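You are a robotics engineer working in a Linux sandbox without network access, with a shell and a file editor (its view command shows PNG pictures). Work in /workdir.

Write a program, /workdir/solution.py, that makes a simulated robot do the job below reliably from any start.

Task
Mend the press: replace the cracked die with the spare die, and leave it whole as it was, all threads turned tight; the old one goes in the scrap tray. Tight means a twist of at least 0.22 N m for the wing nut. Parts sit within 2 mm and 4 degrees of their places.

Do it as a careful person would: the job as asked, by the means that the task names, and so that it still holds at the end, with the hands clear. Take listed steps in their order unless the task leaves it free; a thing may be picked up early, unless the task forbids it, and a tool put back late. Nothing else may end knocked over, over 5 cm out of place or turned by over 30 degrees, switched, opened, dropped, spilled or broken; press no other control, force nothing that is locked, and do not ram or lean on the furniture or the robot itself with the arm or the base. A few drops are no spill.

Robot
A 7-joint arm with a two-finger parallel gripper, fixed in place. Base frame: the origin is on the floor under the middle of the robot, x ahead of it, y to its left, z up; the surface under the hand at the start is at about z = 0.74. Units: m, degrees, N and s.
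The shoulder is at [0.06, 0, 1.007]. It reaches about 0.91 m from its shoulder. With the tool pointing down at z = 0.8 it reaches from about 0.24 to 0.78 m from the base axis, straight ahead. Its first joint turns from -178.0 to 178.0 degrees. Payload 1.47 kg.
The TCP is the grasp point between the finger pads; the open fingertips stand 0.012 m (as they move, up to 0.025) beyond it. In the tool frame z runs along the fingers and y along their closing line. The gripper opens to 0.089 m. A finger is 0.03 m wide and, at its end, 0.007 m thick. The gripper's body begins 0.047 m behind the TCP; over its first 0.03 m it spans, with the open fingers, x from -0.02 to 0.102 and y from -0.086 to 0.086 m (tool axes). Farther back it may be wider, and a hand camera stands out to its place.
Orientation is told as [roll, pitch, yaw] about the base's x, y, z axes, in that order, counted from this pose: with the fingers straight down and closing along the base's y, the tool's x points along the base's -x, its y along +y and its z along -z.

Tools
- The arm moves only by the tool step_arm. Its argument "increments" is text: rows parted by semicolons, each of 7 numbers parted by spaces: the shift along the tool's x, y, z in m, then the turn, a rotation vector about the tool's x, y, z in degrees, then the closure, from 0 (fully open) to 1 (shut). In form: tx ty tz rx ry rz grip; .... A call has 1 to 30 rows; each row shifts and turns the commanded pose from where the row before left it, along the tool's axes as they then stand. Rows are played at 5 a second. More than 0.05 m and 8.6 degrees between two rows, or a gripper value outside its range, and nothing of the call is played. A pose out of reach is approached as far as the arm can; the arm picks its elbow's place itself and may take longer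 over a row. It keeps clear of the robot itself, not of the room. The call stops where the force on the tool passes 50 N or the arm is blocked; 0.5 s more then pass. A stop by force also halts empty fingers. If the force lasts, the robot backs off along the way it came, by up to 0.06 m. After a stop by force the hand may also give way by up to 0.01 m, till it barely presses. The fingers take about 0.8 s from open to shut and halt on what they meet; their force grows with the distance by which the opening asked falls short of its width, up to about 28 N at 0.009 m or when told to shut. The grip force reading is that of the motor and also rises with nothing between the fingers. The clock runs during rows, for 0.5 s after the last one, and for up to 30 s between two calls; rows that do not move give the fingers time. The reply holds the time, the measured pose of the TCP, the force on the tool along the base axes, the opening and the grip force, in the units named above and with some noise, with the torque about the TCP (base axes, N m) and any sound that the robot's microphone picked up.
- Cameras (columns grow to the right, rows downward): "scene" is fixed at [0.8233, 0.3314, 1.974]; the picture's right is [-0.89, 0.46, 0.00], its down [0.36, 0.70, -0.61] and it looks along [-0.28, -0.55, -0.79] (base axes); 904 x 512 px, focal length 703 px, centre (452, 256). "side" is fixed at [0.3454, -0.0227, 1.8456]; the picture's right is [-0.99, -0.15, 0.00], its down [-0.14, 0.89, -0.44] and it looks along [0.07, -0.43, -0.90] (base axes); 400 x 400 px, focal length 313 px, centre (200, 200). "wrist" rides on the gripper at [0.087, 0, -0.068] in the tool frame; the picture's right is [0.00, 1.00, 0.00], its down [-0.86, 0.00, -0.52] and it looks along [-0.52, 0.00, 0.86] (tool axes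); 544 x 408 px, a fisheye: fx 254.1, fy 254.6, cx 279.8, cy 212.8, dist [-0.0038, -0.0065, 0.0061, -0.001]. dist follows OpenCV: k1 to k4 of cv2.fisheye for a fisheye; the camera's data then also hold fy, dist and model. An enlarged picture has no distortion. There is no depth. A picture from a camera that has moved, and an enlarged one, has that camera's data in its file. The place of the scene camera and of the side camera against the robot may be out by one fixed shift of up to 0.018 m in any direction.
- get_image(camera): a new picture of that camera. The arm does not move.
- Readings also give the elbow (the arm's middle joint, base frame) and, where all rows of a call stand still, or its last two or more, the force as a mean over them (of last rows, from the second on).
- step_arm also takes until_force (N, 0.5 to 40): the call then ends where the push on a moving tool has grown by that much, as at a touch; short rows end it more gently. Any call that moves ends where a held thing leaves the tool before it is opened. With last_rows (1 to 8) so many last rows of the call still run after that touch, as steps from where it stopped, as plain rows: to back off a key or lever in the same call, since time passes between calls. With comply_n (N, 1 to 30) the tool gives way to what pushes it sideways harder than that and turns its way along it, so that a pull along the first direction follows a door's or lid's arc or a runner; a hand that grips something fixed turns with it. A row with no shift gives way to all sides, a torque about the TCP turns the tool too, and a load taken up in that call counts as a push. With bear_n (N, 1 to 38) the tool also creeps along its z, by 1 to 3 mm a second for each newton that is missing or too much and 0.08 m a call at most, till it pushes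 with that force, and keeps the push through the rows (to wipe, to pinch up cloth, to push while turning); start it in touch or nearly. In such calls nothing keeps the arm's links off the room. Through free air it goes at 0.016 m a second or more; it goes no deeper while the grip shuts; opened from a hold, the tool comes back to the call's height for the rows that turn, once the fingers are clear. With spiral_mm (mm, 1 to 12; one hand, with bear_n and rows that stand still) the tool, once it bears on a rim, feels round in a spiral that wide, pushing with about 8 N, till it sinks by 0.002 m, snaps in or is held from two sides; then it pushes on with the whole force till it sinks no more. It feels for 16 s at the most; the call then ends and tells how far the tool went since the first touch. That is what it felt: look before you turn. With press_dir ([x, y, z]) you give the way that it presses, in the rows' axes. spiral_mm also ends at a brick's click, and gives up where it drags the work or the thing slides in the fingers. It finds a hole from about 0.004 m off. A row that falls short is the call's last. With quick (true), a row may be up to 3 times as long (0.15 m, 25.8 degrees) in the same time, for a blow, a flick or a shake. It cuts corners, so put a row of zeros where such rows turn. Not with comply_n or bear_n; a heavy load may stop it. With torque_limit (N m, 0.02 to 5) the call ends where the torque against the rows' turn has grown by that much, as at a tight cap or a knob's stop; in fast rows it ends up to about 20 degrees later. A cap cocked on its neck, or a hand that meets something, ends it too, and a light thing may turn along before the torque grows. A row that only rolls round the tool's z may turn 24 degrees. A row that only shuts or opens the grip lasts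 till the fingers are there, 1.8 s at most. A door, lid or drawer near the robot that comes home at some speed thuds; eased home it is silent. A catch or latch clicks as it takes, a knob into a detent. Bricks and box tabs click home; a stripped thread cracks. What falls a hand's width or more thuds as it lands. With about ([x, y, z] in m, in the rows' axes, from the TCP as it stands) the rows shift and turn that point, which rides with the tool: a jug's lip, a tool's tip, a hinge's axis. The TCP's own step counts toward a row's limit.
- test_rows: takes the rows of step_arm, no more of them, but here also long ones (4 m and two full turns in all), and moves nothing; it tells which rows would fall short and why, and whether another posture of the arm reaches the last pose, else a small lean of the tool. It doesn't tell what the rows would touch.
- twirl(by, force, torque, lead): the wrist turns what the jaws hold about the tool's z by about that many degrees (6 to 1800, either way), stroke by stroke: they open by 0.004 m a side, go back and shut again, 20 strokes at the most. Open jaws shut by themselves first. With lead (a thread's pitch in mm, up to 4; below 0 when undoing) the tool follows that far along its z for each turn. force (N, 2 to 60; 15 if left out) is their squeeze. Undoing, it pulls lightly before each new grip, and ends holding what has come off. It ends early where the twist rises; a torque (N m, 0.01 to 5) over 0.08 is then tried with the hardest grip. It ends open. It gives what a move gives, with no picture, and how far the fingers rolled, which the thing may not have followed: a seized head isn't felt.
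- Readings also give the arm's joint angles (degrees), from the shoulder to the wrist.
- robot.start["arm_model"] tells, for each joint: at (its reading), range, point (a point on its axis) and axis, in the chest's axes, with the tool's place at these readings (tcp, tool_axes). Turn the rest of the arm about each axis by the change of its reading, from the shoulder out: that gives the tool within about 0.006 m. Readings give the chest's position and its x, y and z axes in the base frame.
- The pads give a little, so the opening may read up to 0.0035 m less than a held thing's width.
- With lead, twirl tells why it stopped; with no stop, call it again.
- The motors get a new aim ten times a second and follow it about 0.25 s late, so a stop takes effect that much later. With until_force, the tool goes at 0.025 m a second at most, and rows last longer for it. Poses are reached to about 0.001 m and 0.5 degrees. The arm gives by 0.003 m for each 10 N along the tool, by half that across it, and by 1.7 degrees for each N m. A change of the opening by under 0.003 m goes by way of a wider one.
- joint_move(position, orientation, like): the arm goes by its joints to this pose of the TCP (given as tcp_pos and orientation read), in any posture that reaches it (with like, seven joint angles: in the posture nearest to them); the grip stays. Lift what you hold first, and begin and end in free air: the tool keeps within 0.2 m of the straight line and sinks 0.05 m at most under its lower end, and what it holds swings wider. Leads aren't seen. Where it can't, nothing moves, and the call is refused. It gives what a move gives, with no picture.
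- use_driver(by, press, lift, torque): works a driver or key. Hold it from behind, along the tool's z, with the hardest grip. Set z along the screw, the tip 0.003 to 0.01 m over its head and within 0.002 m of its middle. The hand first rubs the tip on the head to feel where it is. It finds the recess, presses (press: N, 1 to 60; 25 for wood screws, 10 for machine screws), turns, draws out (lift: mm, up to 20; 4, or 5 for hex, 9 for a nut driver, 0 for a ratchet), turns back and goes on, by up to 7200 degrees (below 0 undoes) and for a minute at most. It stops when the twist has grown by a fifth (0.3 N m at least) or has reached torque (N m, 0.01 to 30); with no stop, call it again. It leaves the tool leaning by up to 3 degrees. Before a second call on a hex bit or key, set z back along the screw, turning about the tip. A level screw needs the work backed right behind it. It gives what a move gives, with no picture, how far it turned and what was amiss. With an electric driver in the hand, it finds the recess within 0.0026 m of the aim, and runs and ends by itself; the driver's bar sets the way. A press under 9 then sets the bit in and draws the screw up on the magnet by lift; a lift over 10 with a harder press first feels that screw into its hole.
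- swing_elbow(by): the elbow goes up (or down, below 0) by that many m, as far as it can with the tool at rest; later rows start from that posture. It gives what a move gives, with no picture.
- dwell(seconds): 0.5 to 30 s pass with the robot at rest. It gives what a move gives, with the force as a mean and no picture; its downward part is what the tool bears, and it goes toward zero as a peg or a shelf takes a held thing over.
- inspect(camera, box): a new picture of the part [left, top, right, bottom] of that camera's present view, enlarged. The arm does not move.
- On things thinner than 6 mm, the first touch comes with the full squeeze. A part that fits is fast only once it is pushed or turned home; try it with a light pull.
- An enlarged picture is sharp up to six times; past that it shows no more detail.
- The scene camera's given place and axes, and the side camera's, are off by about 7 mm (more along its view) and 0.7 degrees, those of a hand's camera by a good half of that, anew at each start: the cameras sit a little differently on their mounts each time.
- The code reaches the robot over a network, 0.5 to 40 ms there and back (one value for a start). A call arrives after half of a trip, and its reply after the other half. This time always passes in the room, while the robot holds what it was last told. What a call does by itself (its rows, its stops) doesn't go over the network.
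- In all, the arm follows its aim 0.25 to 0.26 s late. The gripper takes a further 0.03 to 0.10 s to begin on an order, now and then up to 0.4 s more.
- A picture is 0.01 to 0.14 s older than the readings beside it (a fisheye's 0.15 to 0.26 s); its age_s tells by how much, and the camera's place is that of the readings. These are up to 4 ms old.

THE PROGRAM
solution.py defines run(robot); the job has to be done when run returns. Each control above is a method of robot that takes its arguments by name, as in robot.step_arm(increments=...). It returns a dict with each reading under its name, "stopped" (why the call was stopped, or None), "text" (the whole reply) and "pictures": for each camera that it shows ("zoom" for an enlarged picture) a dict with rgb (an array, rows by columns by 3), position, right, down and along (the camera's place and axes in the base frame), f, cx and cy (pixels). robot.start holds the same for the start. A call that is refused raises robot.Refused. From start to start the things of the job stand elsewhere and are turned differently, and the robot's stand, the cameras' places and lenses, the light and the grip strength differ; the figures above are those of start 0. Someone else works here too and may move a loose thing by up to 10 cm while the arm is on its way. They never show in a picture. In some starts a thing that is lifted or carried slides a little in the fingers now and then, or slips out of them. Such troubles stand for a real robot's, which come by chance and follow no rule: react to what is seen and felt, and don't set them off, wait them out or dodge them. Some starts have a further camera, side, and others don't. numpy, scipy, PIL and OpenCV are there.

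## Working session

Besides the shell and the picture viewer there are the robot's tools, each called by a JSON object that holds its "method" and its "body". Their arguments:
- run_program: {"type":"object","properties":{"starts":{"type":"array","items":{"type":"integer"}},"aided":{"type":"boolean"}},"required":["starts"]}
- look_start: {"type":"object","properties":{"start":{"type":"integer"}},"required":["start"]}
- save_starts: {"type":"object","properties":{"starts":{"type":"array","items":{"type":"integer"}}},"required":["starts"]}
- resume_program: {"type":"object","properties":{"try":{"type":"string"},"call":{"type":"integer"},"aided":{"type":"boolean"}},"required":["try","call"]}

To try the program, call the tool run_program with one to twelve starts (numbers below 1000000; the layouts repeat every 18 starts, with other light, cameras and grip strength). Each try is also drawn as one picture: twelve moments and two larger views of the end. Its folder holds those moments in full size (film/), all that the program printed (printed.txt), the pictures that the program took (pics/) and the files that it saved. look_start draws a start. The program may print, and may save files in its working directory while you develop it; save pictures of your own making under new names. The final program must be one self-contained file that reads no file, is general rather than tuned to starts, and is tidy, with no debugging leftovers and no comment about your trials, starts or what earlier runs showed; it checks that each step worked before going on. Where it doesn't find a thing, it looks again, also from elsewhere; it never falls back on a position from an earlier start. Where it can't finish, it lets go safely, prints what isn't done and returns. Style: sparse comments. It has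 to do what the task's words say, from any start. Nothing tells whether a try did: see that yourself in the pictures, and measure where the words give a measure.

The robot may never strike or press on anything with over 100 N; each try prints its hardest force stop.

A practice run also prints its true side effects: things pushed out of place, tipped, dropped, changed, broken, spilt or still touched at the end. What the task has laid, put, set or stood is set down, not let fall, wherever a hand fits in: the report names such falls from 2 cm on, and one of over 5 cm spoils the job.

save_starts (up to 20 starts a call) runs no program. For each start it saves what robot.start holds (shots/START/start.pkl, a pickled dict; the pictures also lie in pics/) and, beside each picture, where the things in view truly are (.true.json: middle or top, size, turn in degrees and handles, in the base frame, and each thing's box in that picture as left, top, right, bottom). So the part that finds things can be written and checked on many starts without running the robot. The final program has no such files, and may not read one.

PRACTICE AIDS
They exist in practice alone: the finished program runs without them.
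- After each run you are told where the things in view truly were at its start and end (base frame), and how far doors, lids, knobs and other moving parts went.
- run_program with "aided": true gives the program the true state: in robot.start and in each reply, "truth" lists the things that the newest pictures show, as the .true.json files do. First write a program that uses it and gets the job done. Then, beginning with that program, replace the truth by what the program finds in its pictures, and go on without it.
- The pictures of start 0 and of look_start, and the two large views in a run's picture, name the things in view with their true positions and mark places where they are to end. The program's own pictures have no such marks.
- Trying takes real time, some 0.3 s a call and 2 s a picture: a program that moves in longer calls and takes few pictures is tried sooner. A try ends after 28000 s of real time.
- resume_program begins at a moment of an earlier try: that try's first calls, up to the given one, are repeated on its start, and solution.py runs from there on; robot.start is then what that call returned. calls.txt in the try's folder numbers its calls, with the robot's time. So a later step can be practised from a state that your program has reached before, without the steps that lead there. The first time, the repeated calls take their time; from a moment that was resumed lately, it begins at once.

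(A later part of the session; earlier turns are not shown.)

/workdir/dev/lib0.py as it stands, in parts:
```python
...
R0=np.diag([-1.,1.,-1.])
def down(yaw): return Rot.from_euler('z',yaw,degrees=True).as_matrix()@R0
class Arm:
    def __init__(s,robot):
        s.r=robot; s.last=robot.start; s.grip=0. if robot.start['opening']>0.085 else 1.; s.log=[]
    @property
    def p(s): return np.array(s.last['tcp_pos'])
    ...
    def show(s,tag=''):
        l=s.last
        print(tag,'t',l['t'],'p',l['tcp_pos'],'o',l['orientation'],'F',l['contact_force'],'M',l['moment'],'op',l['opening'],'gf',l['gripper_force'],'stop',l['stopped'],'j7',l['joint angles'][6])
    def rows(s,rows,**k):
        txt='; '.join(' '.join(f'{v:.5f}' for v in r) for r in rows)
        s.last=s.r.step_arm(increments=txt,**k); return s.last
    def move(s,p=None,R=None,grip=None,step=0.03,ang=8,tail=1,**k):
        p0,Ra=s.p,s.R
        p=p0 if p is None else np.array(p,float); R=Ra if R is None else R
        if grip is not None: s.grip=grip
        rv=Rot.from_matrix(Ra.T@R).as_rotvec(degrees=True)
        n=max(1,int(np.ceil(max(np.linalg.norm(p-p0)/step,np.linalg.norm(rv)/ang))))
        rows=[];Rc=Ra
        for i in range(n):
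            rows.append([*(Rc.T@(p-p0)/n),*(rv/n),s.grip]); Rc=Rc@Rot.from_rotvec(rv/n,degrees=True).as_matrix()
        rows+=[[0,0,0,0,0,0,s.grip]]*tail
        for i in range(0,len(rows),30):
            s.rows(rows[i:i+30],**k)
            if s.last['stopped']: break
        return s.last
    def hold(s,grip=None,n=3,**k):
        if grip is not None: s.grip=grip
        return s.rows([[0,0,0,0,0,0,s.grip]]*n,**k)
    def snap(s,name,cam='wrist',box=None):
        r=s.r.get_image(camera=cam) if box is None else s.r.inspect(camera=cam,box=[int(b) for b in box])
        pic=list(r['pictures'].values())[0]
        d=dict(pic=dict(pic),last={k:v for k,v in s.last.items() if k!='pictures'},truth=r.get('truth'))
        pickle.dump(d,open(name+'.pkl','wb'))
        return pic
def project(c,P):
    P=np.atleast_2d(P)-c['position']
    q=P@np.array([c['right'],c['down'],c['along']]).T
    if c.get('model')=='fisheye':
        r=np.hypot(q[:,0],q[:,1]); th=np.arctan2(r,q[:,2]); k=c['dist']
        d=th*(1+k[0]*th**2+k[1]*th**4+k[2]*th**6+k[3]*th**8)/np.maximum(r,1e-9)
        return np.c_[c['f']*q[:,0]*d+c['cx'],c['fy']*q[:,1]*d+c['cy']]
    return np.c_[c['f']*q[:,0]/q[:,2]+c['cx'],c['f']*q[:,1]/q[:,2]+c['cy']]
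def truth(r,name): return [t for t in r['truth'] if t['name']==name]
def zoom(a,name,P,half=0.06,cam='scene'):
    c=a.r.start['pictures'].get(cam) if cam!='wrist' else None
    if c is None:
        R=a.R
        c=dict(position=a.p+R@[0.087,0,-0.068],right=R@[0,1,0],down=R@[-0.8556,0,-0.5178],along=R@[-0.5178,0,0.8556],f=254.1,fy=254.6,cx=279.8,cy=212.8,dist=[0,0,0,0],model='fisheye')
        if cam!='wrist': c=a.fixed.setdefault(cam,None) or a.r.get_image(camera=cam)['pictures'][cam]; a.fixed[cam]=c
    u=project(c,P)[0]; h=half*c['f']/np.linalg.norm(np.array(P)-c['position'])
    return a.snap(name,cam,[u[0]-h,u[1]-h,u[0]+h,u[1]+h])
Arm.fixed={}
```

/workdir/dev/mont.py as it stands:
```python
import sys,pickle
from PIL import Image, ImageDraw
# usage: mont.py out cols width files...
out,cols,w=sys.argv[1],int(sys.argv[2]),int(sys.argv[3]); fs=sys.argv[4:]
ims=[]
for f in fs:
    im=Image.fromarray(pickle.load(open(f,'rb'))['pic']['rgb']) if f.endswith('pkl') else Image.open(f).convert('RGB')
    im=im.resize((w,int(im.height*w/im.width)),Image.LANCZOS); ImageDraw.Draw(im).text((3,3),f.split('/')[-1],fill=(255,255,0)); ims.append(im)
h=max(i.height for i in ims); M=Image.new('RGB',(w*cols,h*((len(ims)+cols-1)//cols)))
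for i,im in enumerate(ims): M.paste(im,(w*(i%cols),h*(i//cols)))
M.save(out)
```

```bash
cd /workdir; cut -c1-125 runs/004_start13/printed.txt | head -43
```

```text
A t 5.9 p [0.401, -0.1803, 0.7995] o [0.0, -0.1, 44.9] F [0.2, 0.1, 0.7] M [-0.01, 0.02, 0.02] op 0.0888 gf 0.2 stop None j7 
hold t 6.6 p [0.401, -0.1805, 0.7996] o [-0.1, -0.1, 44.9] F [0.1, -0.8, -0.7] M [-0.01, 0.03, -0.01] op 0.0888 gf 0.1 stop N
hold t 7.3 p [0.401, -0.1805, 0.7996] o [0.0, -0.1, 44.9] F [1.3, 0.0, 0.5] M [-0.03, 0.03, -0.01] op 0.0888 gf 0.1 stop None
hold t 8.0 p [0.401, -0.1805, 0.7996] o [0.0, -0.1, 44.9] F [0.3, 0.0, 0.1] M [0.01, -0.03, -0.01] op 0.0888 gf 0.1 stop None
dx 0.0003 t 8.9 p [0.401, -0.1805, 0.7996] o [0.0, -0.1, 44.9] F [0.6, 0.4, -0.2] M [0.0, -0.03, 0.04] op 0.0888 gf 0.0 stop 
dx 0.0003 t 9.9 p [0.401, -0.1804, 0.7996] o [0.0, -0.1, 44.9] F [-0.6, -0.2, 0.1] M [-0.03, 0.0, -0.02] op 0.0888 gf 0.1 sto
dx 0.0003 t 10.8 p [0.4001, -0.1816, 0.8004] o [0.0, -0.1, 44.9] F [0.1, -0.2, -0.4] M [0.0, 0.02, 0.01] op 0.0888 gf 0.0 sto
dx 0.0003 t 11.7 p [0.4001, -0.1816, 0.8004] o [0.0, -0.1, 44.9] F [0.3, 0.8, 0.6] M [0.02, -0.02, 0.01] op 0.0888 gf 0.0 sto
dx 0.0003 t 12.6 p [0.399, -0.1815, 0.8006] o [0.0, -0.1, 44.9] F [0.7, -0.5, 0.5] M [0.03, -0.01, 0.01] op 0.0888 gf 0.0 sto
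dx -0.0003 t 13.5 p [0.3991, -0.1815, 0.8006] o [0.0, -0.1, 44.9] F [-0.2, -0.5, 0.8] M [-0.02, 0.01, 0.01] op 0.0888 gf 0.2 
dx -0.0003 t 14.4 p [0.4004, -0.1805, 0.8007] o [0.0, -0.1, 44.9] F [-0.4, 0.4, -0.1] M [0.01, 0.0, 0.01] op 0.0888 gf 0.1 st
dx -0.0003 t 15.4 p [0.4003, -0.1805, 0.7996] o [0.0, -0.1, 44.9] F [0.2, 0.0, 0.8] M [0.0, 0.0, -0.01] op 0.0888 gf 0.1 stop
dx -0.0003 t 16.3 p [0.4003, -0.1805, 0.7996] o [0.0, -0.1, 44.9] F [-0.1, 0.4, 0.2] M [0.01, 0.0, -0.03] op 0.0888 gf 0.0 st
dx -0.0003 t 17.2 p [0.4003, -0.1805, 0.7996] o [0.0, -0.1, 44.9] F [0.6, -0.5, 0.0] M [-0.02, -0.02, -0.02] op 0.0888 gf 0.0
dy 0.0003 t 18.1 p [0.4003, -0.1804, 0.8007] o [-0.1, -0.1, 44.9] F [-1.1, -0.6, -0.1] M [0.01, 0.01, -0.04] op 0.0888 gf 0.0
dy 0.0003 t 19.1 p [0.4002, -0.1804, 0.8006] o [0.0, -0.1, 44.9] F [0.1, 0.2, 0.6] M [0.0, -0.02, -0.04] op 0.0888 gf 0.0 sto
dy 0.0003 t 20.0 p [0.4002, -0.1804, 0.8006] o [0.0, -0.1, 44.9] F [-0.2, 0.3, 0.5] M [-0.03, -0.01, 0.01] op 0.0888 gf 0.1 s
dy 0.0003 t 20.9 p [0.4003, -0.1796, 0.8005] o [0.0, -0.1, 44.9] F [-0.2, -0.2, 0.2] M [0.0, 0.02, -0.03] op 0.0888 gf 0.0 st
dy -0.0003 t 21.8 p [0.4003, -0.1796, 0.8005] o [0.0, -0.1, 44.9] F [0.3, 0.0, 0.1] M [0.01, -0.02, 0.0] op 0.0888 gf 0.0 sto
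dy -0.0003 t 22.7 p [0.4002, -0.1796, 0.8001] o [-0.1, -0.1, 44.9] F [0.7, 0.0, -0.7] M [0.01, 0.01, -0.03] op 0.0888 gf 0.1 
dy -0.0003 t 23.6 p [0.4002, -0.1796, 0.8006] o [-0.1, -0.1, 44.9] F [0.3, -1.2, -0.2] M [0.02, -0.02, -0.01] op 0.0888 gf 0.
dy -0.0003 t 24.6 p [0.4007, -0.1801, 0.8008] o [0.0, -0.1, 44.8] F [0.2, -0.2, -0.8] M [-0.03, 0.02, -0.02] op 0.0888 gf 0.0
rx 0.2 t 25.5 p [0.4007, -0.1801, 0.8009] o [0.0, -0.1, 44.9] F [-1.0, 0.5, -1.1] M [0.02, 0.03, -0.02] op 0.0888 gf 0.0 stop
rx 0.2 t 26.4 p [0.4007, -0.1801, 0.8008] o [0.0, -0.1, 44.9] F [0.2, -0.2, 0.2] M [0.01, -0.01, 0.02] op 0.0888 gf 0.2 stop 
rx 0.2 t 27.3 p [0.4006, -0.1803, 0.8008] o [-0.8, -0.1, 44.9] F [0.1, -0.2, 0.3] M [0.01, -0.01, 0.02] op 0.0888 gf 0.0 stop
rx -0.2 t 28.2 p [0.4007, -0.1803, 0.8008] o [-0.8, -0.1, 44.9] F [-0.7, 0.2, 0.0] M [0.0, -0.01, -0.02] op 0.0888 gf 0.0 sto
rx -0.2 t 29.2 p [0.4008, -0.1804, 0.8008] o [0.0, -0.1, 44.8] F [-0.3, 0.0, 0.3] M [-0.05, 0.02, -0.02] op 0.0888 gf 0.0 sto
rx -0.2 t 30.1 p [0.4007, -0.1803, 0.8008] o [0.0, -0.1, 44.8] F [-0.2, -0.4, -0.3] M [-0.01, 0.01, 0.01] op 0.0888 gf 0.0 st
touch 0 t 34.5 p [0.4, -0.1798, 0.7522] o [0.1, 0.0, 45.3] F [-0.2, 0.0, 0.2] M [-0.01, 0.01, -0.01] op 0.0888 gf 0.0 stop st
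   after t 35.6 p [0.4, -0.1799, 0.7523] o [0.1, 0.0, 45.3] F [0.7, 0.0, 0.2] M [-0.02, -0.01, 0.0] op 0.0888 gf 0.0 stop Non
[-0.13, 0.31, 0.09]
touch 0.3 t 39.3 p [0.4011, -0.181, 0.7609] o [0.1, 0.0, 44.9] F [-1.3, 0.0, 1.1] M [-0.01, -0.05, 0.03] op 0.0624 gf 0.2 sto
   after t 40.4 p [0.4011, -0.1811, 0.7609] o [0.1, 0.0, 44.9] F [0.2, -0.2, 0.6] M [-0.02, -0.01, 0.02] op 0.0624 gf 0.0 sto
[0.05, 0.5, 0.44]
touch 0.5 t 43.7 p [0.3992, -0.1785, 0.7638] o [0.1, 0.0, 44.9] F [-0.5, -0.8, 1.3] M [-0.01, 0.01, 0.01] op 0.0441 gf 0.0 st
   after t 44.8 p [0.3992, -0.1795, 0.7636] o [0.1, 0.0, 44.8] F [0.1, -0.5, 0.0] M [-0.02, 0.02, -0.02] op 0.0441 gf 0.0 sto
[0.08, 0.05, 0.29]
touch 0.7 t 48.0 p [0.4, -0.1803, 0.7652] o [-0.1, 0.2, 45.4] F [-0.7, -1.1, -0.2] M [-0.03, 0.02, 0.0] op 0.0267 gf 0.3 stop
   after t 49.1 p [0.3999, -0.1803, 0.7653] o [-0.1, 0.2, 45.3] F [0.0, -0.1, 0.9] M [0.0, 0.0, -0.01] op 0.0267 gf 0.1 stop 
[0.05, 0.17, 0.57]
touch 0.85 t 52.5 p [0.3997, -0.1797, 0.7653] o [-0.4, -0.2, 44.8] F [0.4, 0.4, 0.8] M [0.04, 0.02, -0.02] op 0.0126 gf 0.0 s
   after t 53.7 p [0.3997, -0.1797, 0.7653] o [-0.4, -0.2, 44.8] F [-0.4, -0.6, -0.2] M [0.01, -0.03, 0.02] op 0.0126 gf 0.0 
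[0.05, -0.17, 0.42]
```

```bash
cd /workdir; python3 - <<'E'
s=open('dev/lib0.py').read()
s=s.replace("s.log=[]","s.sync()")
s=s.replace("""    def rows(s,rows,**k):
        txt='; '.join(' '.join(f'{v:.5f}' for v in r) for r in rows)
        s.last=s.r.step_arm(increments=txt,**k); return s.last
""","""    def sync(s): s.cp,s.cR=s.p,s.R
    def rows(s,rows,**k):
        txt='; '.join(' '.join(f'{v:.6f}' for v in r) for r in rows)
        s.last=s.r.step_arm(increments=txt,**k)
        p0=s.cp.copy()
        for r in rows:
            s.cp=s.cp+s.cR@np.array(r[:3]); s.cR=s.cR@Rot.from_rotvec(r[3:6],degrees=True).as_matrix()
        if s.last['stopped'] or 'bear_n' in k or 'comply_n' in k:
            d=s.cp-p0
            if 'until_force' in k and np.linalg.norm(d)>1e-6: 
                d/=np.linalg.norm(d); s.cp=p0+d*(d@(s.p-p0))
            else: s.sync()
        return s.last
    def twirl(s,**k):
        s.last=s.r.twirl(**k); s.sync(); s.grip=1. if s.last['gripper_force']>3 else 1-s.last['opening']/0.0889; return s.last
""")
s=s.replace("p0,Ra=s.p,s.R","p0,Ra=s.cp,s.cR")
s=s.replace("    return a.snap(name,cam,[u[0]-h,u[1]-h,u[0]+h,u[1]+h])","    H,W=c['rgb'].shape[:2] if 'rgb' in c else (408,544)\n    u=np.clip(u,h,[W-h,H-h])\n    return a.snap(name,cam,[u[0]-h,u[1]-h,u[0]+h,u[1]+h])")
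s=s.replace("'stop',l['stopped'],'j7',l['joint angles'][6])","'j7',l['joint angles'][6],'mF',l.get('mean force'),'err',np.round((s.p-s.cp)*1000,1),(l['stopped'] or '')[:150])")
s+='''
def brief(r,*names):
    return [(t['name'],t.get('centre'),t['yaw'],t.get('tilt')) for t in r.get('truth',[]) if t['name'] in names]
def tail(r): return ' | '.join(r['text'].split('\\n')[-3:]).split('1.0]]')[-1]
'''
open('dev/lib0.py','w').write(s)
E
cat dev/lib0.py - > solution.py <<'E'
def run(robot):
    a=Arm(robot)
    c=np.array(truth(robot.start,'brass barrel')[0]['centre']); 
    nuts=[np.array(t['centre']) for t in truth(robot.start,'wing nut')]
    n=nuts[0]
    a.move([n[0],n[1],1.05],down(45),grip=0.7,tail=2); a.move([n[0],n[1],0.97],tail=2); a.move([n[0],n[1],0.947],down(45),step=0.01,tail=2,until_force=5); a.show('at nut')
    zoom(a,'s0',n+[0,0,0.03],0.09); zoom(a,'w0',n,0.04,'wrist')
    a.hold(1,1); a.hold(n=4); a.show('shut')
    zoom(a,'s1',n+[0,0,0.03],0.09); zoom(a,'w1',n,0.04,'wrist')
    for k in range(4):
        a.twirl(by=-720,force=20,lead=-1.25); a.show('tw'); print(a.last['text'].split('1.0]]')[-1]); print(brief(a.last,'wing nut'))
        zoom(a,f's2{k}',n+[0,0,0.03],0.09); zoom(a,f'w2{k}',n,0.04,'wrist')
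        if a.last['gripper_force']>3: break
    print(a.last.keys())
E
```

```text
(no output)
```

{"method": "run_program", "body": {"starts": [13], "aided": true}}

```text
start 13: the program ran to its end; ended at 175 s after 18 calls; force stops 0; side effects: press nut is still touched; picture: runs/005_start13/film.png
truly, at the start (base frame, m): spare die middle [0.582, -0.272, 0.751], turned -110.0 degrees; brass barrel middle [0.438, -0.375, 0.862], turned -135.0 degrees; press bridge middle [0.438, -0.375, 0.936], turned -135.0 degrees; wing nut middle [0.481, -0.332, 0.929], turned -135.0 degrees; wing nut middle [0.396, -0.417, 0.929], turned -135.0 degrees; scrap tray top [0.279, -0.527, 0.744], turned -135.0 degrees; scrap tray middle [0.279, -0.527, 0.755], turned -135.0 degrees; press stand middle [0.438, -0.375, 0.836], turned -135.0 degrees
truly, at the end (base frame, m): spare die middle [0.582, -0.272, 0.751], turned -110.0 degrees; brass barrel middle [0.438, -0.375, 0.862], turned -135.0 degrees; press bridge middle [0.438, -0.375, 0.937], turned -135.0 degrees; wing nut middle [0.481, -0.332, 0.931], turned 115.0 degrees; wing nut middle [0.396, -0.417, 0.929], turned -135.0 degrees; scrap tray top [0.279, -0.527, 0.744], turned -135.0 degrees; press stand middle [0.438, -0.375, 0.836], turned -135.0 degrees; scrap tray middle [0.279, -0.527, 0.755], turned -135.0 degrees; leaflet middle [0.845, -0.431, 0.873], turned -118.0 degrees
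at nut t 6.3 p [0.4806, -0.3319, 0.9477] o [-0.1, -0.1, 44.9] F [1.0, 0.3, -0.2] M [0.05, 0.0, 0.02] op 0.0266 gf 0.1 j7 98.8 mF [0.35, -0.09, 0.12] err [-0.4  0.1  0.7] 
shut t 8.8 p [0.4808, -0.3321, 0.9479] o [-0.2, -0.1, 44.9] F [0.3, -1.2, 0.3] M [-0.04, -0.01, -0.02] op 0.018 gf 27.7 j7 98.8 mF [0.68, -0.99, 0.07] err [-0.2 -0.1  0.9] 
tw t 66.4 p [0.4811, -0.3321, 0.9505] o [-0.2, -0.4, -135.5] F [0.0, -0.4, 0.4] M [0.03, 0.02, -0.02] op 0.0277 gf 0.0 j7 -81.6 mF [-0.16, 0.09, 0.18] err [0. 0. 0.] 

fingers rolled: -720.0
strokes: 6
[('wing nut', [0.481, -0.332, 0.929], 67.0, 0), ('wing nut', [0.396, -0.417, 0.929], -135.0, 0)]
tw t 136.9 p [0.4817, -0.3314, 0.9525] o [-0.1, -1.0, -135.6] F [0.4, -1.0, 0.7] M [0.02, 0.0, 0.01] op 0.0468 gf 0.0 j7 -82.7 mF [0.16, 0.15, -0.12] err [0. 0. 0.] 

fingers rolled: -720.0
strokes: 5
[('wing nut', [0.481, -0.332, 0.93], -136.0, 0), ('wing nut', [0.396, -0.417, 0.929], -135.0, 0)]
tw t 175.1 p [0.481, -0.3322, 0.9568] o [0.8, -0.3, 114.6] F [0.4, 0.1, 0.5] M [-0.02, -0.07, 0.0] op 0.0039 gf 25.5 j7 24.2 mF [0.16, -0.43, 1.51] err [0. 0. 0.] the grip shut on nothing

fingers rolled: -250.0
strokes: 2
stopped: the grip shut on nothing
[('wing nut', [0.481, -0.332, 0.931], 115.0, 0), ('wing nut', [0.396, -0.417, 0.929], -135.0, 0)]
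dict_keys(['stopped', 'text', 't', 'tcp_pos', 'orientation', 'contact_force', 'mean force', 'moment', 'opening', 'gripper_force', 'joint angles', 'elbow', 'chest position', 'chest axes', 'fingers rolled', 'strokes', 'truth', 'pictures'])
```

```bash
cd /workdir/runs/005_start13; python3 ../../dev/mont.py /tmp/a.png 4 450 s1.pkl s20.pkl s21.pkl s22.pkl w1.pkl w20.pkl w21.pkl w22.pkl
```

```text
(no output)
```

View /tmp/a.png

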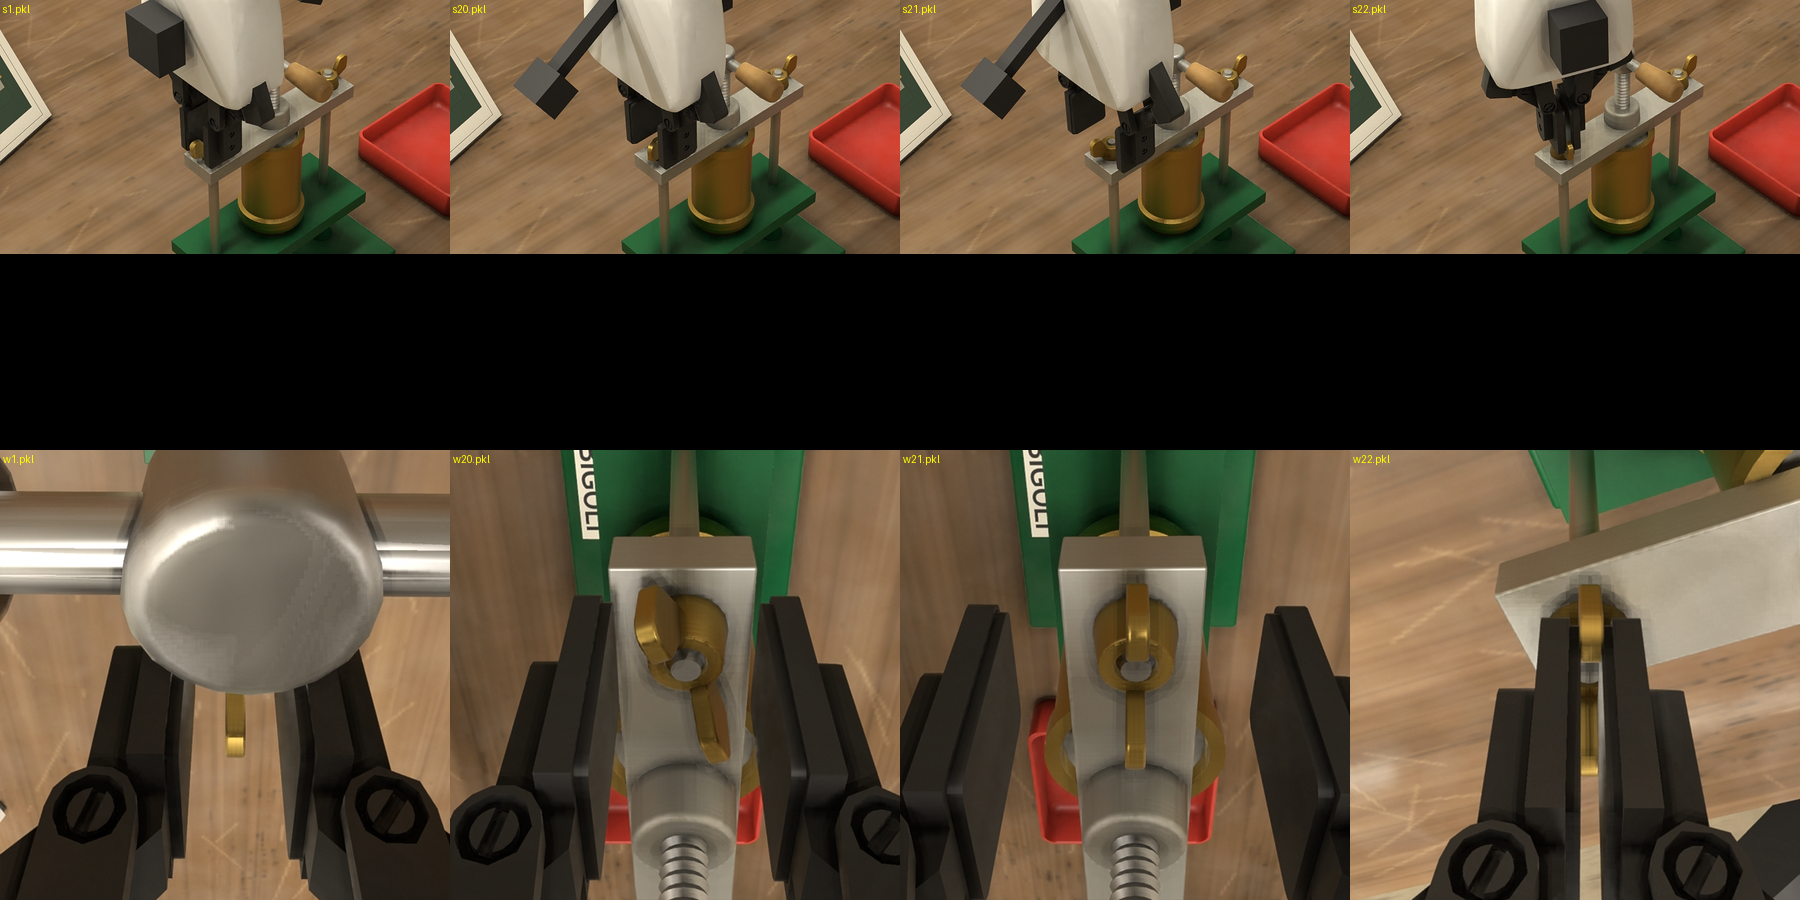

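```bash
cd /workdir; cat >> dev/lib0.py <<'E'
def G(w): return 1-w/0.0889
E
cat dev/lib0.py - > solution.py <<'E'
def run(robot):
    a=Arm(robot)
    nuts=[np.array(t['centre']) for t in truth(robot.start,'wing nut')]
    n=nuts[0]
    a.move([n[0],n[1],1.05],down(45),grip=G(0.05),tail=2); a.move([n[0],n[1],0.97],tail=2); a.move([n[0],n[1],0.9455],down(45),step=0.01,tail=2,until_force=5); a.show('at nut')
    for k in range(24):
        a.hold(1,1); a.hold(n=3); a.show('shut')
        if k==0:
            for j in range(6): a.rows([[0,0,0,0,0,-5,1]]+[[0]*6+[1]]*2); a.show(' brk')
            a.rows([[0,0,0,0,0,-150/8,1]]*8+[[0]*6+[1]]*3)
        else: a.rows([[0,0,0,0,0,-22.5,1]]*8+[[0]*6+[1]]*3)
        a.show('turned'); z0=a.p[2]
        a.rows([[0,0,-0.003,0,0,0,1]]+[[0]*6+[1]]*3); a.show('pull'); 
        free=a.last['mean force'][2]>-1.5
        print(k,brief(robot.get_image(camera='wrist'),'wing nut'))
        if free:
            a.rows([[0,0,-0.003,0,0,0,1]]+[[0]*6+[1]]*3); a.show('pull2'); 
            if a.last['mean force'][2]>-1.5: break
            a.rows([[0,0,0.003,0,0,0,1]])
        a.rows([[0,0,0.003-0.0006,0,0,0,1]]+[[0]*6+[G(0.05)]]+[[0,0,0,0,0,22.5,G(0.05)]]*8+[[0]*6+[G(0.05)]]); a.grip=G(0.05)
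    a.move(a.cp+[0,0,0.015],step=0.005,tail=3); a.show('off')
    print(brief(robot.get_image(camera='wrist'),'wing nut'))
    zoom(a,'s0',n+[0,0,0.01],0.03); zoom(a,'w0',n+[0,0,0.01],0.03,'wrist')
    a.move(a.cp+[0,0,0.04],step=0.01,tail=3); a.show('off')
    zoom(a,'s1',n,0.02); zoom(a,'w1',n,0.03,'wrist')
E
```

```text
(no output)
```

{"method": "run_program", "body": {"starts": [13], "aided": true}}

```text
start 13: the program ran to its end; ended at 153 s after 104 calls; force stops 0; side effects: press nut is still touched; picture: runs/006_start13/film.png
truly, at the start (base frame, m): spare die middle [0.582, -0.272, 0.751], turned -110.0 degrees; brass barrel middle [0.438, -0.375, 0.862], turned -135.0 degrees; press bridge middle [0.438, -0.375, 0.936], turned -135.0 degrees; wing nut middle [0.481, -0.332, 0.929], turned -135.0 degrees; wing nut middle [0.396, -0.417, 0.929], turned -135.0 degrees; scrap tray top [0.279, -0.527, 0.744], turned -135.0 degrees; scrap tray middle [0.279, -0.527, 0.755], turned -135.0 degrees; press stand middle [0.438, -0.375, 0.836], turned -135.0 degrees
truly, at the end (base frame, m): spare die middle [0.582, -0.272, 0.751], turned -110.0 degrees; brass barrel middle [0.439, -0.373, 0.862], turned -145.0 degrees; press bridge middle [0.438, -0.373, 0.937], turned -135.0 degrees; wing nut middle [0.48, -0.332, 0.997], turned -148.0 degrees; wing nut middle [0.396, -0.416, 0.929], turned -132.0 degrees; scrap tray top [0.279, -0.527, 0.744], turned -135.0 degrees; press stand middle [0.438, -0.373, 0.836], turned -135.0 degrees; scrap tray middle [0.279, -0.527, 0.755], turned -135.0 degrees; leaflet middle [0.845, -0.431, 0.873], turned -118.0 degrees
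-0.6  1.1  0.5] 
turned t 125.0 p [0.481, -0.3301, 0.9532] o [0.0, -0.1, -134.6] F [-2.0, 4.3, 2.8] M [0.02, 0.02, -0.06] op 0.0173 gf 27.9 j7 -77.2 mF [-2.48, 4.58, 2.77] err [0.  1.9 1.1] 
pull t 126.3 p [0.4809, -0.3302, 0.9533] o [-0.1, -0.1, -134.9] F [-0.6, 3.1, -3.6] M [0.01, -0.03, 0.06] op 0.0173 gf 28.0 j7 -77.0 mF [-0.2, 2.21, -3.24] err [-0.1  1.8 -1.8] 
11 [('wing nut', [0.481, -0.331, 0.936], -150.0, 0), ('wing nut', [0.396, -0.416, 0.929], -132.0, 0)]
shut t 131.7 p [0.48, -0.3314, 0.9532] o [0.2, -0.2, 44.9] F [-3.2, 2.1, 1.2] M [0.05, 0.07, 0.0] op 0.0174 gf 27.6 j7 98.6 mF [-2.46, 2.4, 0.68] err [-1.   0.6  0.5] 
turned t 134.4 p [0.4811, -0.3304, 0.9531] o [0.0, 0.1, -134.9] F [-0.6, 2.4, 0.7] M [0.05, 0.01, 0.02] op 0.0174 gf 27.9 j7 -76.8 mF [-0.21, 2.82, 0.64] err [0.1 1.6 0.4] 
pull t 135.8 p [0.4812, -0.3307, 0.956] o [0.0, 0.2, -135.1] F [0.5, 3.3, -0.3] M [0.09, 0.01, -0.03] op 0.0174 gf 28.0 j7 -76.8 mF [-0.19, 2.61, -0.1] err [0.2 1.3 0.3] 
12 [('wing nut', [0.481, -0.331, 0.939], 30.0, 0), ('wing nut', [0.396, -0.416, 0.929], -132.0, 0)]
pull2 t 137.1 p [0.481, -0.3308, 0.958] o [-0.1, 0.2, -135.1] F [-0.2, 2.6, -2.1] M [0.04, -0.01, 0.0] op 0.0174 gf 27.4 j7 -76.8 mF [0.33, 2.45, -1.58] err [ 0.   1.2 -0.7] 
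shut t 143.2 p [0.4804, -0.3314, 0.9533] o [0.0, 0.1, 45.0] F [-1.4, 2.9, 0.5] M [0.06, 0.05, 0.0] op 0.0177 gf 28.3 j7 99.2 mF [-1.18, 2.11, 0.41] err [-0.6  0.6 -0. ] 
turned t 145.9 p [0.4813, -0.3309, 0.9539] o [-0.3, 0.0, -134.7] F [-0.7, 2.4, 0.4] M [0.06, 0.01, 0.03] op 0.0177 gf 28.2 j7 -76.9 mF [0.04, 2.72, -0.2] err [0.3 1.1 0.6] 
pull t 147.2 p [0.4805, -0.3311, 0.9559] o [-0.2, 0.1, -134.8] F [1.3, 1.7, -0.3] M [0.01, -0.02, 0.0] op 0.0177 gf 28.0 j7 -77.1 mF [1.57, 2.2, -1.1] err [-0.5  0.9 -0.4] 
13 [('wing nut', [0.48, -0.331, 0.939], -148.0, 0), ('wing nut', [0.396, -0.416, 0.929], -132.0, 0)]
pull2 t 148.6 p [0.4804, -0.3319, 0.9597] o [-0.1, -0.1, -134.9] F [0.1, 0.0, -0.2] M [0.01, -0.03, -0.02] op 0.0177 gf 28.3 j7 -77.0 mF [0.08, 0.59, -0.41] err [-0.6  0.1  0.4] 
off t 150.5 p [0.4816, -0.3318, 0.9746] o [-0.1, -0.1, -134.9] F [0.5, 0.2, -0.2] M [0.0, -0.02, -0.01] op 0.0177 gf 28.2 j7 -77.2 mF [0.25, 0.11, -0.7] err [0.6 0.2 0.3] 
[('wing nut', [0.481, -0.332, 0.958], -148.0, 0), ('wing nut', [0.396, -0.416, 0.929], -132.0, 0)]
off t 152.5 p [0.4811, -0.331, 1.0139] o [-0.1, -0.1, -134.9] F [-0.1, -0.2, 0.0] M [0.01, -0.03, 0.03] op 0.0177 gf 28.1 j7 -78.0 mF [0.13, 0.13, -0.2] err [ 0.1  1.  -0.4]
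```

```bash
cd /workdir/runs/006_start13; sed -E 's/ o \[[^]]*\] F \[[^]]*\]//; s/ gf [0-9.]+ j7 [-0-9.]+//; s/wing nut/n/g' printed.txt | cut -c1-130 | head -42; python3 ../../dev/mont.py /tmp/a.png 4 450 s0.pkl s1.pkl w0.pkl w1.pkl
```

```text
at nut t 6.4 p [0.481, -0.332, 0.9461] M [0.03, -0.01, 0.02] op 0.0498 mF [0.4, 0.1, -0.16] err [0.  0.  0.6] 
shut t 8.6 p [0.4811, -0.332, 0.9462] M [0.01, -0.01, 0.0] op 0.0179 mF [0.25, -0.43, 0.19] err [0.1 0.  0.7] 
 brk t 9.8 p [0.4809, -0.3322, 0.9462] M [0.0, -0.02, -0.09] op 0.0179 mF [-0.05, -0.34, -0.17] err [-0.1 -0.2  0.7] 
 brk t 10.9 p [0.481, -0.332, 0.9462] M [0.01, -0.02, -0.02] op 0.0176 mF [-0.18, 0.03, 0.41] err [0.  0.  0.7] 
 brk t 12.0 p [0.481, -0.332, 0.9462] M [0.0, 0.02, -0.11] op 0.0169 mF [-0.17, -0.24, 0.36] err [0.  0.  0.7] 
 brk t 13.1 p [0.4808, -0.3321, 0.9462] M [0.0, 0.01, -0.18] op 0.0177 mF [2.05, -0.81, 0.2] err [-0.2 -0.1  0.7] 
 brk t 14.2 p [0.4809, -0.3319, 0.9462] M [-0.01, -0.03, -0.32] op 0.0182 mF [1.99, -1.69, 0.07] err [-0.1  0.1  0.7] 
 brk t 15.3 p [0.4809, -0.332, 0.9462] M [-0.01, -0.04, -0.32] op 0.0182 mF [0.2, -0.37, 0.24] err [-0.1  0.   0.7] 
turned t 18.1 p [0.4807, -0.3324, 0.9467] M [-0.01, 0.04, -0.03] op 0.0182 mF [-3.07, 0.69, 2.67] err [-0.3 -0.4  1.2] 
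pull t 19.4 p [0.4807, -0.3324, 0.9467] M [-0.02, 0.02, 0.03] op 0.0182 mF [-2.33, 0.09, -1.06] err [-0.3 -0.4 -1.8] 
0 [('n', [0.481, -0.332, 0.929], 22.0, 0), ('n', [0.396, -0.417, 0.929], -135.0, 0)]
pull2 t 20.7 p [0.4807, -0.3324, 0.9467] M [-0.04, -0.02, 0.02] op 0.0182 mF [-2.27, -1.02, -8.95] err [-0.3 -0.4 -4.8] 
shut t 26.8 p [0.48, -0.3323, 0.9463] M [0.0, 0.02, -0.02] op 0.0176 mF [-2.39, 0.06, 0.73] err [-1.  -0.3  0.2] 
turned t 29.5 p [0.4818, -0.33, 0.9471] M [0.04, -0.06, 0.01] op 0.0176 mF [1.01, 2.2, 2.37] err [0.8 2.  1. ] 
pull t 30.8 p [0.4818, -0.33, 0.9472] M [0.0, -0.11, -0.02] op 0.0176 mF [3.66, 0.51, -2.2] err [ 0.8  2.  -1.9] 
1 [('n', [0.481, -0.331, 0.93], -154.0, 0), ('n', [0.396, -0.416, 0.929], -132.0, 0)]
shut t 36.2 p [0.4806, -0.3314, 0.9466] M [0.04, 0.03, -0.02] op 0.0175 mF [-1.96, 1.86, 0.36] err [-0.4  0.6 -0.1] 
turned t 38.9 p [0.4813, -0.3308, 0.9474] M [0.06, -0.01, 0.03] op 0.0175 mF [1.98, 1.87, -0.19] err [0.3 1.2 0.7] 
pull t 40.2 p [0.4813, -0.3309, 0.9474] M [0.08, -0.04, 0.06] op 0.0175 mF [0.51, 1.95, -3.75] err [ 0.3  1.1 -2.3] 
2 [('n', [0.481, -0.331, 0.93], 27.0, 0), ('n', [0.396, -0.416, 0.929], -132.0, 0)]
shut t 45.6 p [0.48, -0.331, 0.9468] M [0.07, 0.05, -0.03] op 0.0175 mF [-1.84, 2.63, 0.7] err [-1.   1.  -0.5] 
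turned t 48.4 p [0.4809, -0.33, 0.9473] M [0.04, -0.03, -0.04] op 0.0175 mF [-2.17, 4.79, 0.74] err [-0.1  2.  -0. ] 
pull t 49.7 p [0.4809, -0.33, 0.9473] M [0.02, -0.08, -0.06] op 0.0175 mF [2.25, 2.28, -4.59] err [-0.1  2.  -3. ] 
3 [('n', [0.48, -0.33, 0.931], -153.0, 0), ('n', [0.396, -0.415, 0.929], -132.0, 0)]
shut t 55.2 p [0.4803, -0.3306, 0.9482] M [0.06, 0.01, -0.01] op 0.0177 mF [-1.87, 1.71, 0.47] err [-0.7  1.4  0.3] 
turned t 58.0 p [0.4809, -0.3303, 0.9488] M [0.0, -0.03, -0.02] op 0.0177 mF [-3.21, 4.78, 0.76] err [-0.1  1.7  0.9] 
pull t 59.3 p [0.4809, -0.3303, 0.9488] M [-0.05, -0.05, -0.01] op 0.0177 mF [-1.02, 3.58, -4.02] err [-0.1  1.7 -2.1] 
4 [('n', [0.48, -0.33, 0.932], 27.0, 0), ('n', [0.396, -0.415, 0.929], -132.0, 0)]
shut t 64.8 p [0.48, -0.3312, 0.9486] M [0.01, 0.02, -0.02] op 0.0175 mF [-2.97, 2.7, 0.92] err [-1.   0.8  0.1] 
turned t 67.6 p [0.4809, -0.3298, 0.9492] M [0.13, 0.08, -0.04] op 0.0175 mF [0.44, 2.65, 1.32] err [-0.1  2.2  0.7] 
pull t 68.9 p [0.4809, -0.3299, 0.9492] M [0.03, 0.0, 0.02] op 0.0175 mF [2.53, 1.26, -3.39] err [-0.1  2.1 -2.3] 
5 [('n', [0.48, -0.33, 0.932], -152.0, 0), ('n', [0.396, -0.415, 0.929], -132.0, 0)]
shut t 74.5 p [0.48, -0.3312, 0.9491] M [0.05, 0.05, 0.0] op 0.0176 mF [-3.04, 2.24, 0.92] err [-1.   0.8 -0. ] 
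turned t 77.2 p [0.4813, -0.3298, 0.95] M [0.04, 0.05, -0.01] op 0.0176 mF [-0.41, 3.63, 1.75] err [0.3 2.2 0.9] 
pull t 78.5 p [0.4813, -0.3299, 0.95] M [0.02, -0.03, -0.04] op 0.0176 mF [-0.47, 3.02, -2.55] err [ 0.3  2.1 -2.1] 
6 [('n', [0.481, -0.33, 0.933], 28.0, 0), ('n', [0.396, -0.416, 0.929], -132.0, 0)]
shut t 84.3 p [0.4796, -0.3316, 0.9494] M [0.06, 0.08, 0.0] op 0.0175 mF [-2.31, 2.06, 0.86] err [-1.4  0.4 -0.3] 
turned t 87.0 p [0.4813, -0.3295, 0.9501] M [0.03, -0.01, 0.0] op 0.0175 mF [-2.52, 4.75, 0.39] err [0.3 2.5 0.4] 
pull t 88.3 p [0.4813, -0.3295, 0.9501] M [-0.02, -0.06, 0.01] op 0.0175 mF [-0.35, 2.89, -4.77] err [ 0.3  2.5 -2.6] 
7 [('n', [0.481, -0.331, 0.934], -151.0, 0), ('n', [0.396, -0.416, 0.929], -132.0, 0)]
shut t 93.9 p [0.4801, -0.3309, 0.9497] M [0.02, 0.03, 0.02] op 0.0178 mF [-1.65, 1.96, 0.33] err [-0.9  1.1 -0.6] 
turned t 96.6 p [0.481, -0.3301, 0.9503] M [0.02, -0.01, 0.04] op 0.0178 mF [0.65, 3.7, 0.14] err [ 0.   1.9 -0. ] 
```

View /tmp/a.png

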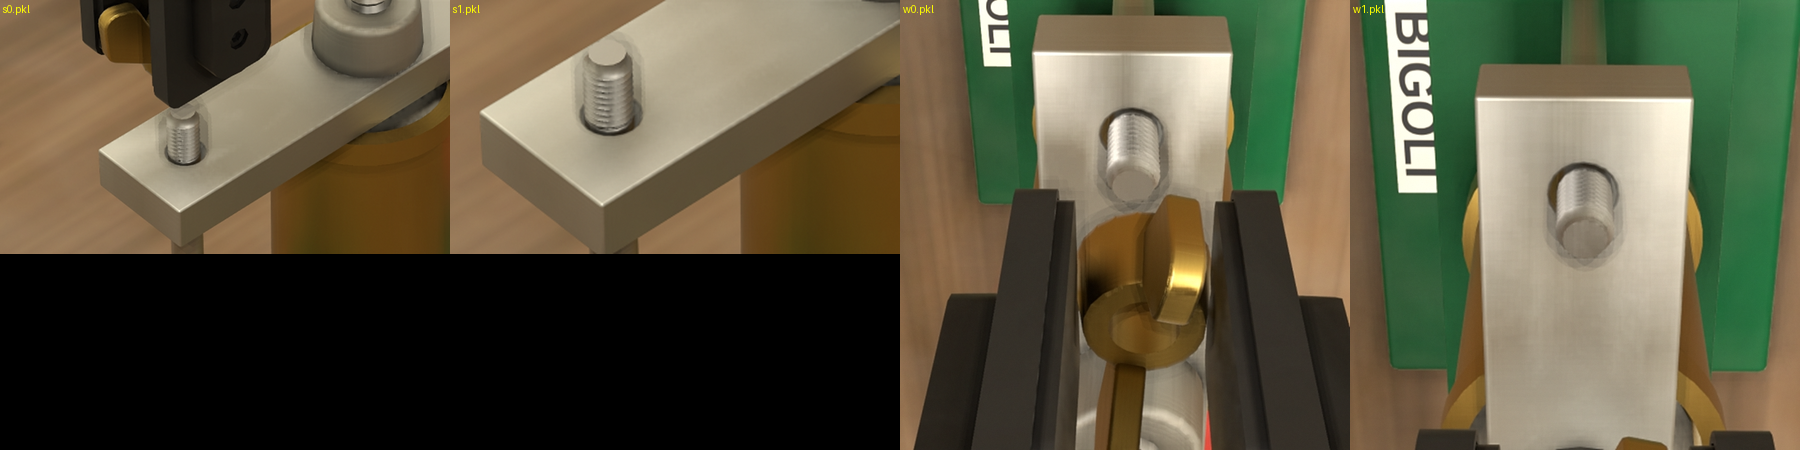

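```bash
cd /workdir; cat dev/lib0.py - > solution.py <<'E'
def run(robot):
    a=Arm(robot)
    cam=robot.start['pictures']['scene']
    P=np.array([0.40,-0.15,1.05])
    v=P-cam['position']; v/=np.linalg.norm(v)
    z=np.array([0,0,-1.]); z-=v*(v@z); z/=np.linalg.norm(z)
    for name,x,g in [('side',np.cross(v,z),G(0.055)),('front',-v,G(0.055)),('front',-v,G(0.018)),('back',v,G(0.055))]:
        R=np.c_[x,np.cross(z,x),z]
        e=Rot.from_matrix(R@R0.T).as_euler('xyz',degrees=True)
        try: a.last=robot.joint_move(position=list(P+z*0.06),orientation=list(e))
        except robot.Refused as ex: print(ex); continue
        a.sync(); a.hold(g,1); a.hold(n=3); a.show(name)
        zoom(a,f'{name}{int(g*100)}',P,0.11)
E
python3 - <<'E'
import pickle,numpy as np
for s in range(18):
    d=pickle.load(open(f'/workdir/shots/{s}/start.pkl','rb')); w=d['pictures']['wrist']
    print(s,np.round(w['position']-d['tcp_pos'],4),w['along'],w['cx'],w['cy'],end=' | ')
E
```

```text
0 [-0.0864 -0.0006  0.0676] [ 5.178e-01 -3.000e-04 -8.556e-01] 279.8 212.8 | 1 [-0.0864  0.0005  0.0676] [ 0.5176  0.0013 -0.8556] 279.8 212.8 | 2 [-0.0869  0.0004  0.0675] [ 5.162e-01 -3.000e-04 -8.565e-01] 279.8 212.8 | 3 [-0.0863 -0.0005  0.0673] [ 5.161e-01  8.000e-04 -8.566e-01] 279.8 212.8 | 4 [-0.0873  0.0002  0.0676] [ 0.5171 -0.     -0.8559] 279.8 212.8 | 5 [-0.086  -0.0006  0.0674] [ 0.5167 -0.0017 -0.8562] 279.8 212.8 | 6 [-0.0866  0.0006  0.0675] [ 0.5162 -0.     -0.8565] 279.8 212.8 | 7 [-0.0857  0.0001  0.0674] [ 5.183e-01 -1.000e-04 -8.552e-01] 279.8 212.8 | 8 [-0.0864 -0.0004  0.0674] [ 0.5173  0.     -0.8558] 279.8 212.8 | 9 [-0.0868 -0.0009  0.0672] [ 0.517   0.0014 -0.856 ] 279.8 212.8 | 10 [-0.0867  0.0007  0.0675] [ 0.5173 -0.0015 -0.8558] 279.8 212.8 | 11 [-0.0868 -0.0005  0.0676] [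 5.166e-01 -1.000e-04 -8.563e-01] 279.8 212.8 | 12 [-0.0866  0.0009  0.0672] [ 5.184e-01  2.000e-04 -8.552e-01] 279.8 212.8 | 13 [-0.0869 -0.0005  0.0674] [ 5.163e-01  2.000e-04 -8.564e-01] 279.8 212.8 | 14 [-0.0871  0.0001  0.0674] [ 0.5174  0.0017 -0.8557] 279.8 212.8 | 15 [-0.0869  0.0004  0.0672] [ 0.5163 -0.0015 -0.8564] 279.8 212.8 | 16 [-0.0869  0.0004  0.0675] [ 5.173e-01 -6.000e-04 -8.558e-01] 279.8 212.8 | 17 [-0.0861  0.0004  0.0676] [ 5.167e-01 -7.000e-04 -8.562e-01] 279.8 212.8 | 
```

{"method": "run_program", "body": {"starts": [13]}}

```text
start 13: the program ran to its end; ended at 18 s after 16 calls; force stops 0; side effects: none; picture: runs/007_start13/film.png
truly, at the start (base frame, m): spare die middle [0.582, -0.272, 0.751], turned -110.0 degrees; brass barrel middle [0.438, -0.375, 0.862], turned -135.0 degrees; press bridge middle [0.438, -0.375, 0.936], turned -135.0 degrees; wing nut middle [0.481, -0.332, 0.929], turned -135.0 degrees; wing nut middle [0.396, -0.417, 0.929], turned -135.0 degrees; scrap tray top [0.279, -0.527, 0.744], turned -135.0 degrees; scrap tray middle [0.279, -0.527, 0.755], turned -135.0 degrees; press stand middle [0.438, -0.375, 0.836], turned -135.0 degrees
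truly, at the end (base frame, m): spare die middle [0.582, -0.272, 0.751], turned -110.0 degrees; brass barrel middle [0.438, -0.375, 0.862], turned -135.0 degrees; press bridge middle [0.438, -0.375, 0.936], turned -135.0 degrees; wing nut middle [0.481, -0.332, 0.929], turned -135.0 degrees; wing nut middle [0.396, -0.417, 0.929], turned -135.0 degrees; scrap tray top [0.279, -0.527, 0.744], turned -135.0 degrees; press stand middle [0.438, -0.375, 0.836], turned -135.0 degrees
side t 5.6 p [0.4033, -0.1076, 1.0078] o [-45.0, 0.1, 176.0] F [0.1, -0.3, 0.4] M [0.0, 0.02, 0.0] op 0.0549 gf 0.1 j7 -22.8 mF [0.13, -0.33, 0.06] err [-0.1 -0.1  0. ] 
front t 9.2 p [0.4031, -0.1076, 1.0076] o [-0.3, 44.8, -94.4] F [0.4, -0.2, -0.1] M [-0.02, -0.01, 0.01] op 0.0549 gf 0.1 j7 -73.0 mF [-0.26, 0.31, -0.03] err [-0.2  0.  -0.1] 
front t 12.2 p [0.4031, -0.1076, 1.0076] o [-0.3, 44.8, -94.4] F [0.6, 0.6, -0.4] M [0.0, 0.02, 0.03] op 0.0181 gf 0.1 j7 -73.0 mF [0.07, -0.01, -0.09] err [0. 0. 0.] 
back t 17.5 p [0.4031, -0.1078, 1.0078] o [0.1, -45.1, 85.6] F [0.1, 0.2, 0.0] M [-0.01, -0.02, 0.02] op 0.0549 gf 0.1 j7 46.0 mF [0.25, 0.01, 0.03] err [0.  0.  0.1]
```

```bash
cd /workdir/runs/007_start13; cat > /tmp/g.py <<'E'
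import sys; sys.path.insert(0,'/workdir/dev')
from lib0 import *
import cv2,glob
ims=[]
for f in ['side38','front38','front79']:
    d=pickle.load(open(f+'.pkl','rb')); c=d['pic']; l=d['last']; p=np.array(l['tcp_pos']); R=Rot.from_euler('xyz',l['orientation'],degrees=True).as_matrix()@R0
    u,z=np.meshgrid(np.arange(-110,120,0.4),np.arange(-170,40,0.4))
    ax=R[:,0] if f[0]=='s' else R[:,1]
    P=p+u.reshape(-1,1)*1e-3*ax+z.reshape(-1,1)*1e-3*R[:,2]
    m=project(c,P).astype(np.float32).reshape(*u.shape,2)
    im=cv2.remap(c['rgb'],m[...,0],m[...,1],cv2.INTER_LINEAR); im=(255*(im/255.)**0.6).astype(np.uint8)
    for k in range(-100,120,20):
        x=int((k+110)/0.4); im[::3,x]=(0,255,255); cv2.putText(im,str(k),(x-12,12),0,0.4,(0,0,255))
    for k in range(-160,40,20):
        y=int((k+170)/0.4); im[y,::3]=(0,255,255); cv2.putText(im,str(k),(0,y),0,0.4,(0,0,255))
    ims.append(im)
Image.fromarray(np.hstack(ims)).save('/tmp/a.png')
for f in sorted(glob.glob('../003_start13/w?.pkl')+glob.glob('../005_start13/w*.pkl')):
    d=pickle.load(open(f,'rb')); c=d['pic']; l=d['last']; p=np.array(l['tcp_pos']); R=Rot.from_euler('xyz',l['orientation'],degrees=True).as_matrix()@R0
    print(f,l['orientation'],np.round(R.T@(c['position']-p)*1000,1),np.round(R.T@c['along'],4),np.round(R.T@c['right'],4))
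E
python3 /tmp/g.py
```

```text
../003_start13/w0.pkl [0.0, -0.1, -44.8] [ 86.2  -0.3 -67.4] [-5.171e-01 -4.000e-04  8.559e-01] [6.e-04 1.e+00 8.e-04]
../003_start13/w1.pkl [0.0, -0.2, 44.6] [ 87.5  -0.1 -67.3] [-5.164e-01  2.000e-04  8.564e-01] [ 2.e-04  1.e+00 -1.e-04]
../003_start13/w2.pkl [0.3, 0.3, 135.2] [ 86.9   0.7 -67.5] [-5.181e-01  7.000e-04  8.553e-01] [ 6.e-04  1.e+00 -4.e-04]
../005_start13/w0.pkl [-0.1, -0.1, 44.9] [ 87.   -0.4 -67.5] [-5.161e-01  3.000e-04  8.565e-01] [ 5.e-04  1.e+00 -1.e-04]
../005_start13/w1.pkl [-0.2, -0.1, 44.9] [ 87.   -0.4 -67.4] [-5.161e-01  8.000e-04  8.565e-01] [ 5.e-04  1.e+00 -7.e-04]
../005_start13/w20.pkl [-0.2, -0.4, -135.5] [ 85.8   0.3 -67.5] [-5.174e-01  1.000e-04  8.557e-01] [9.e-04 1.e+00 4.e-04]
../005_start13/w21.pkl [-0.1, -1.0, -135.6] [ 86.    0.2 -67.4] [-0.5175 -0.0011  0.8557] [-3.0e-04  1.0e+00  1.1e-03]
../005_start13/w22.pkl [0.8, -0.3, 114.6] [ 87.    0.4 -67. ] [-5.178e-01  6.000e-04  8.555e-01] [ 1.000e-04  9.999e-01 -5.000e-04]
```

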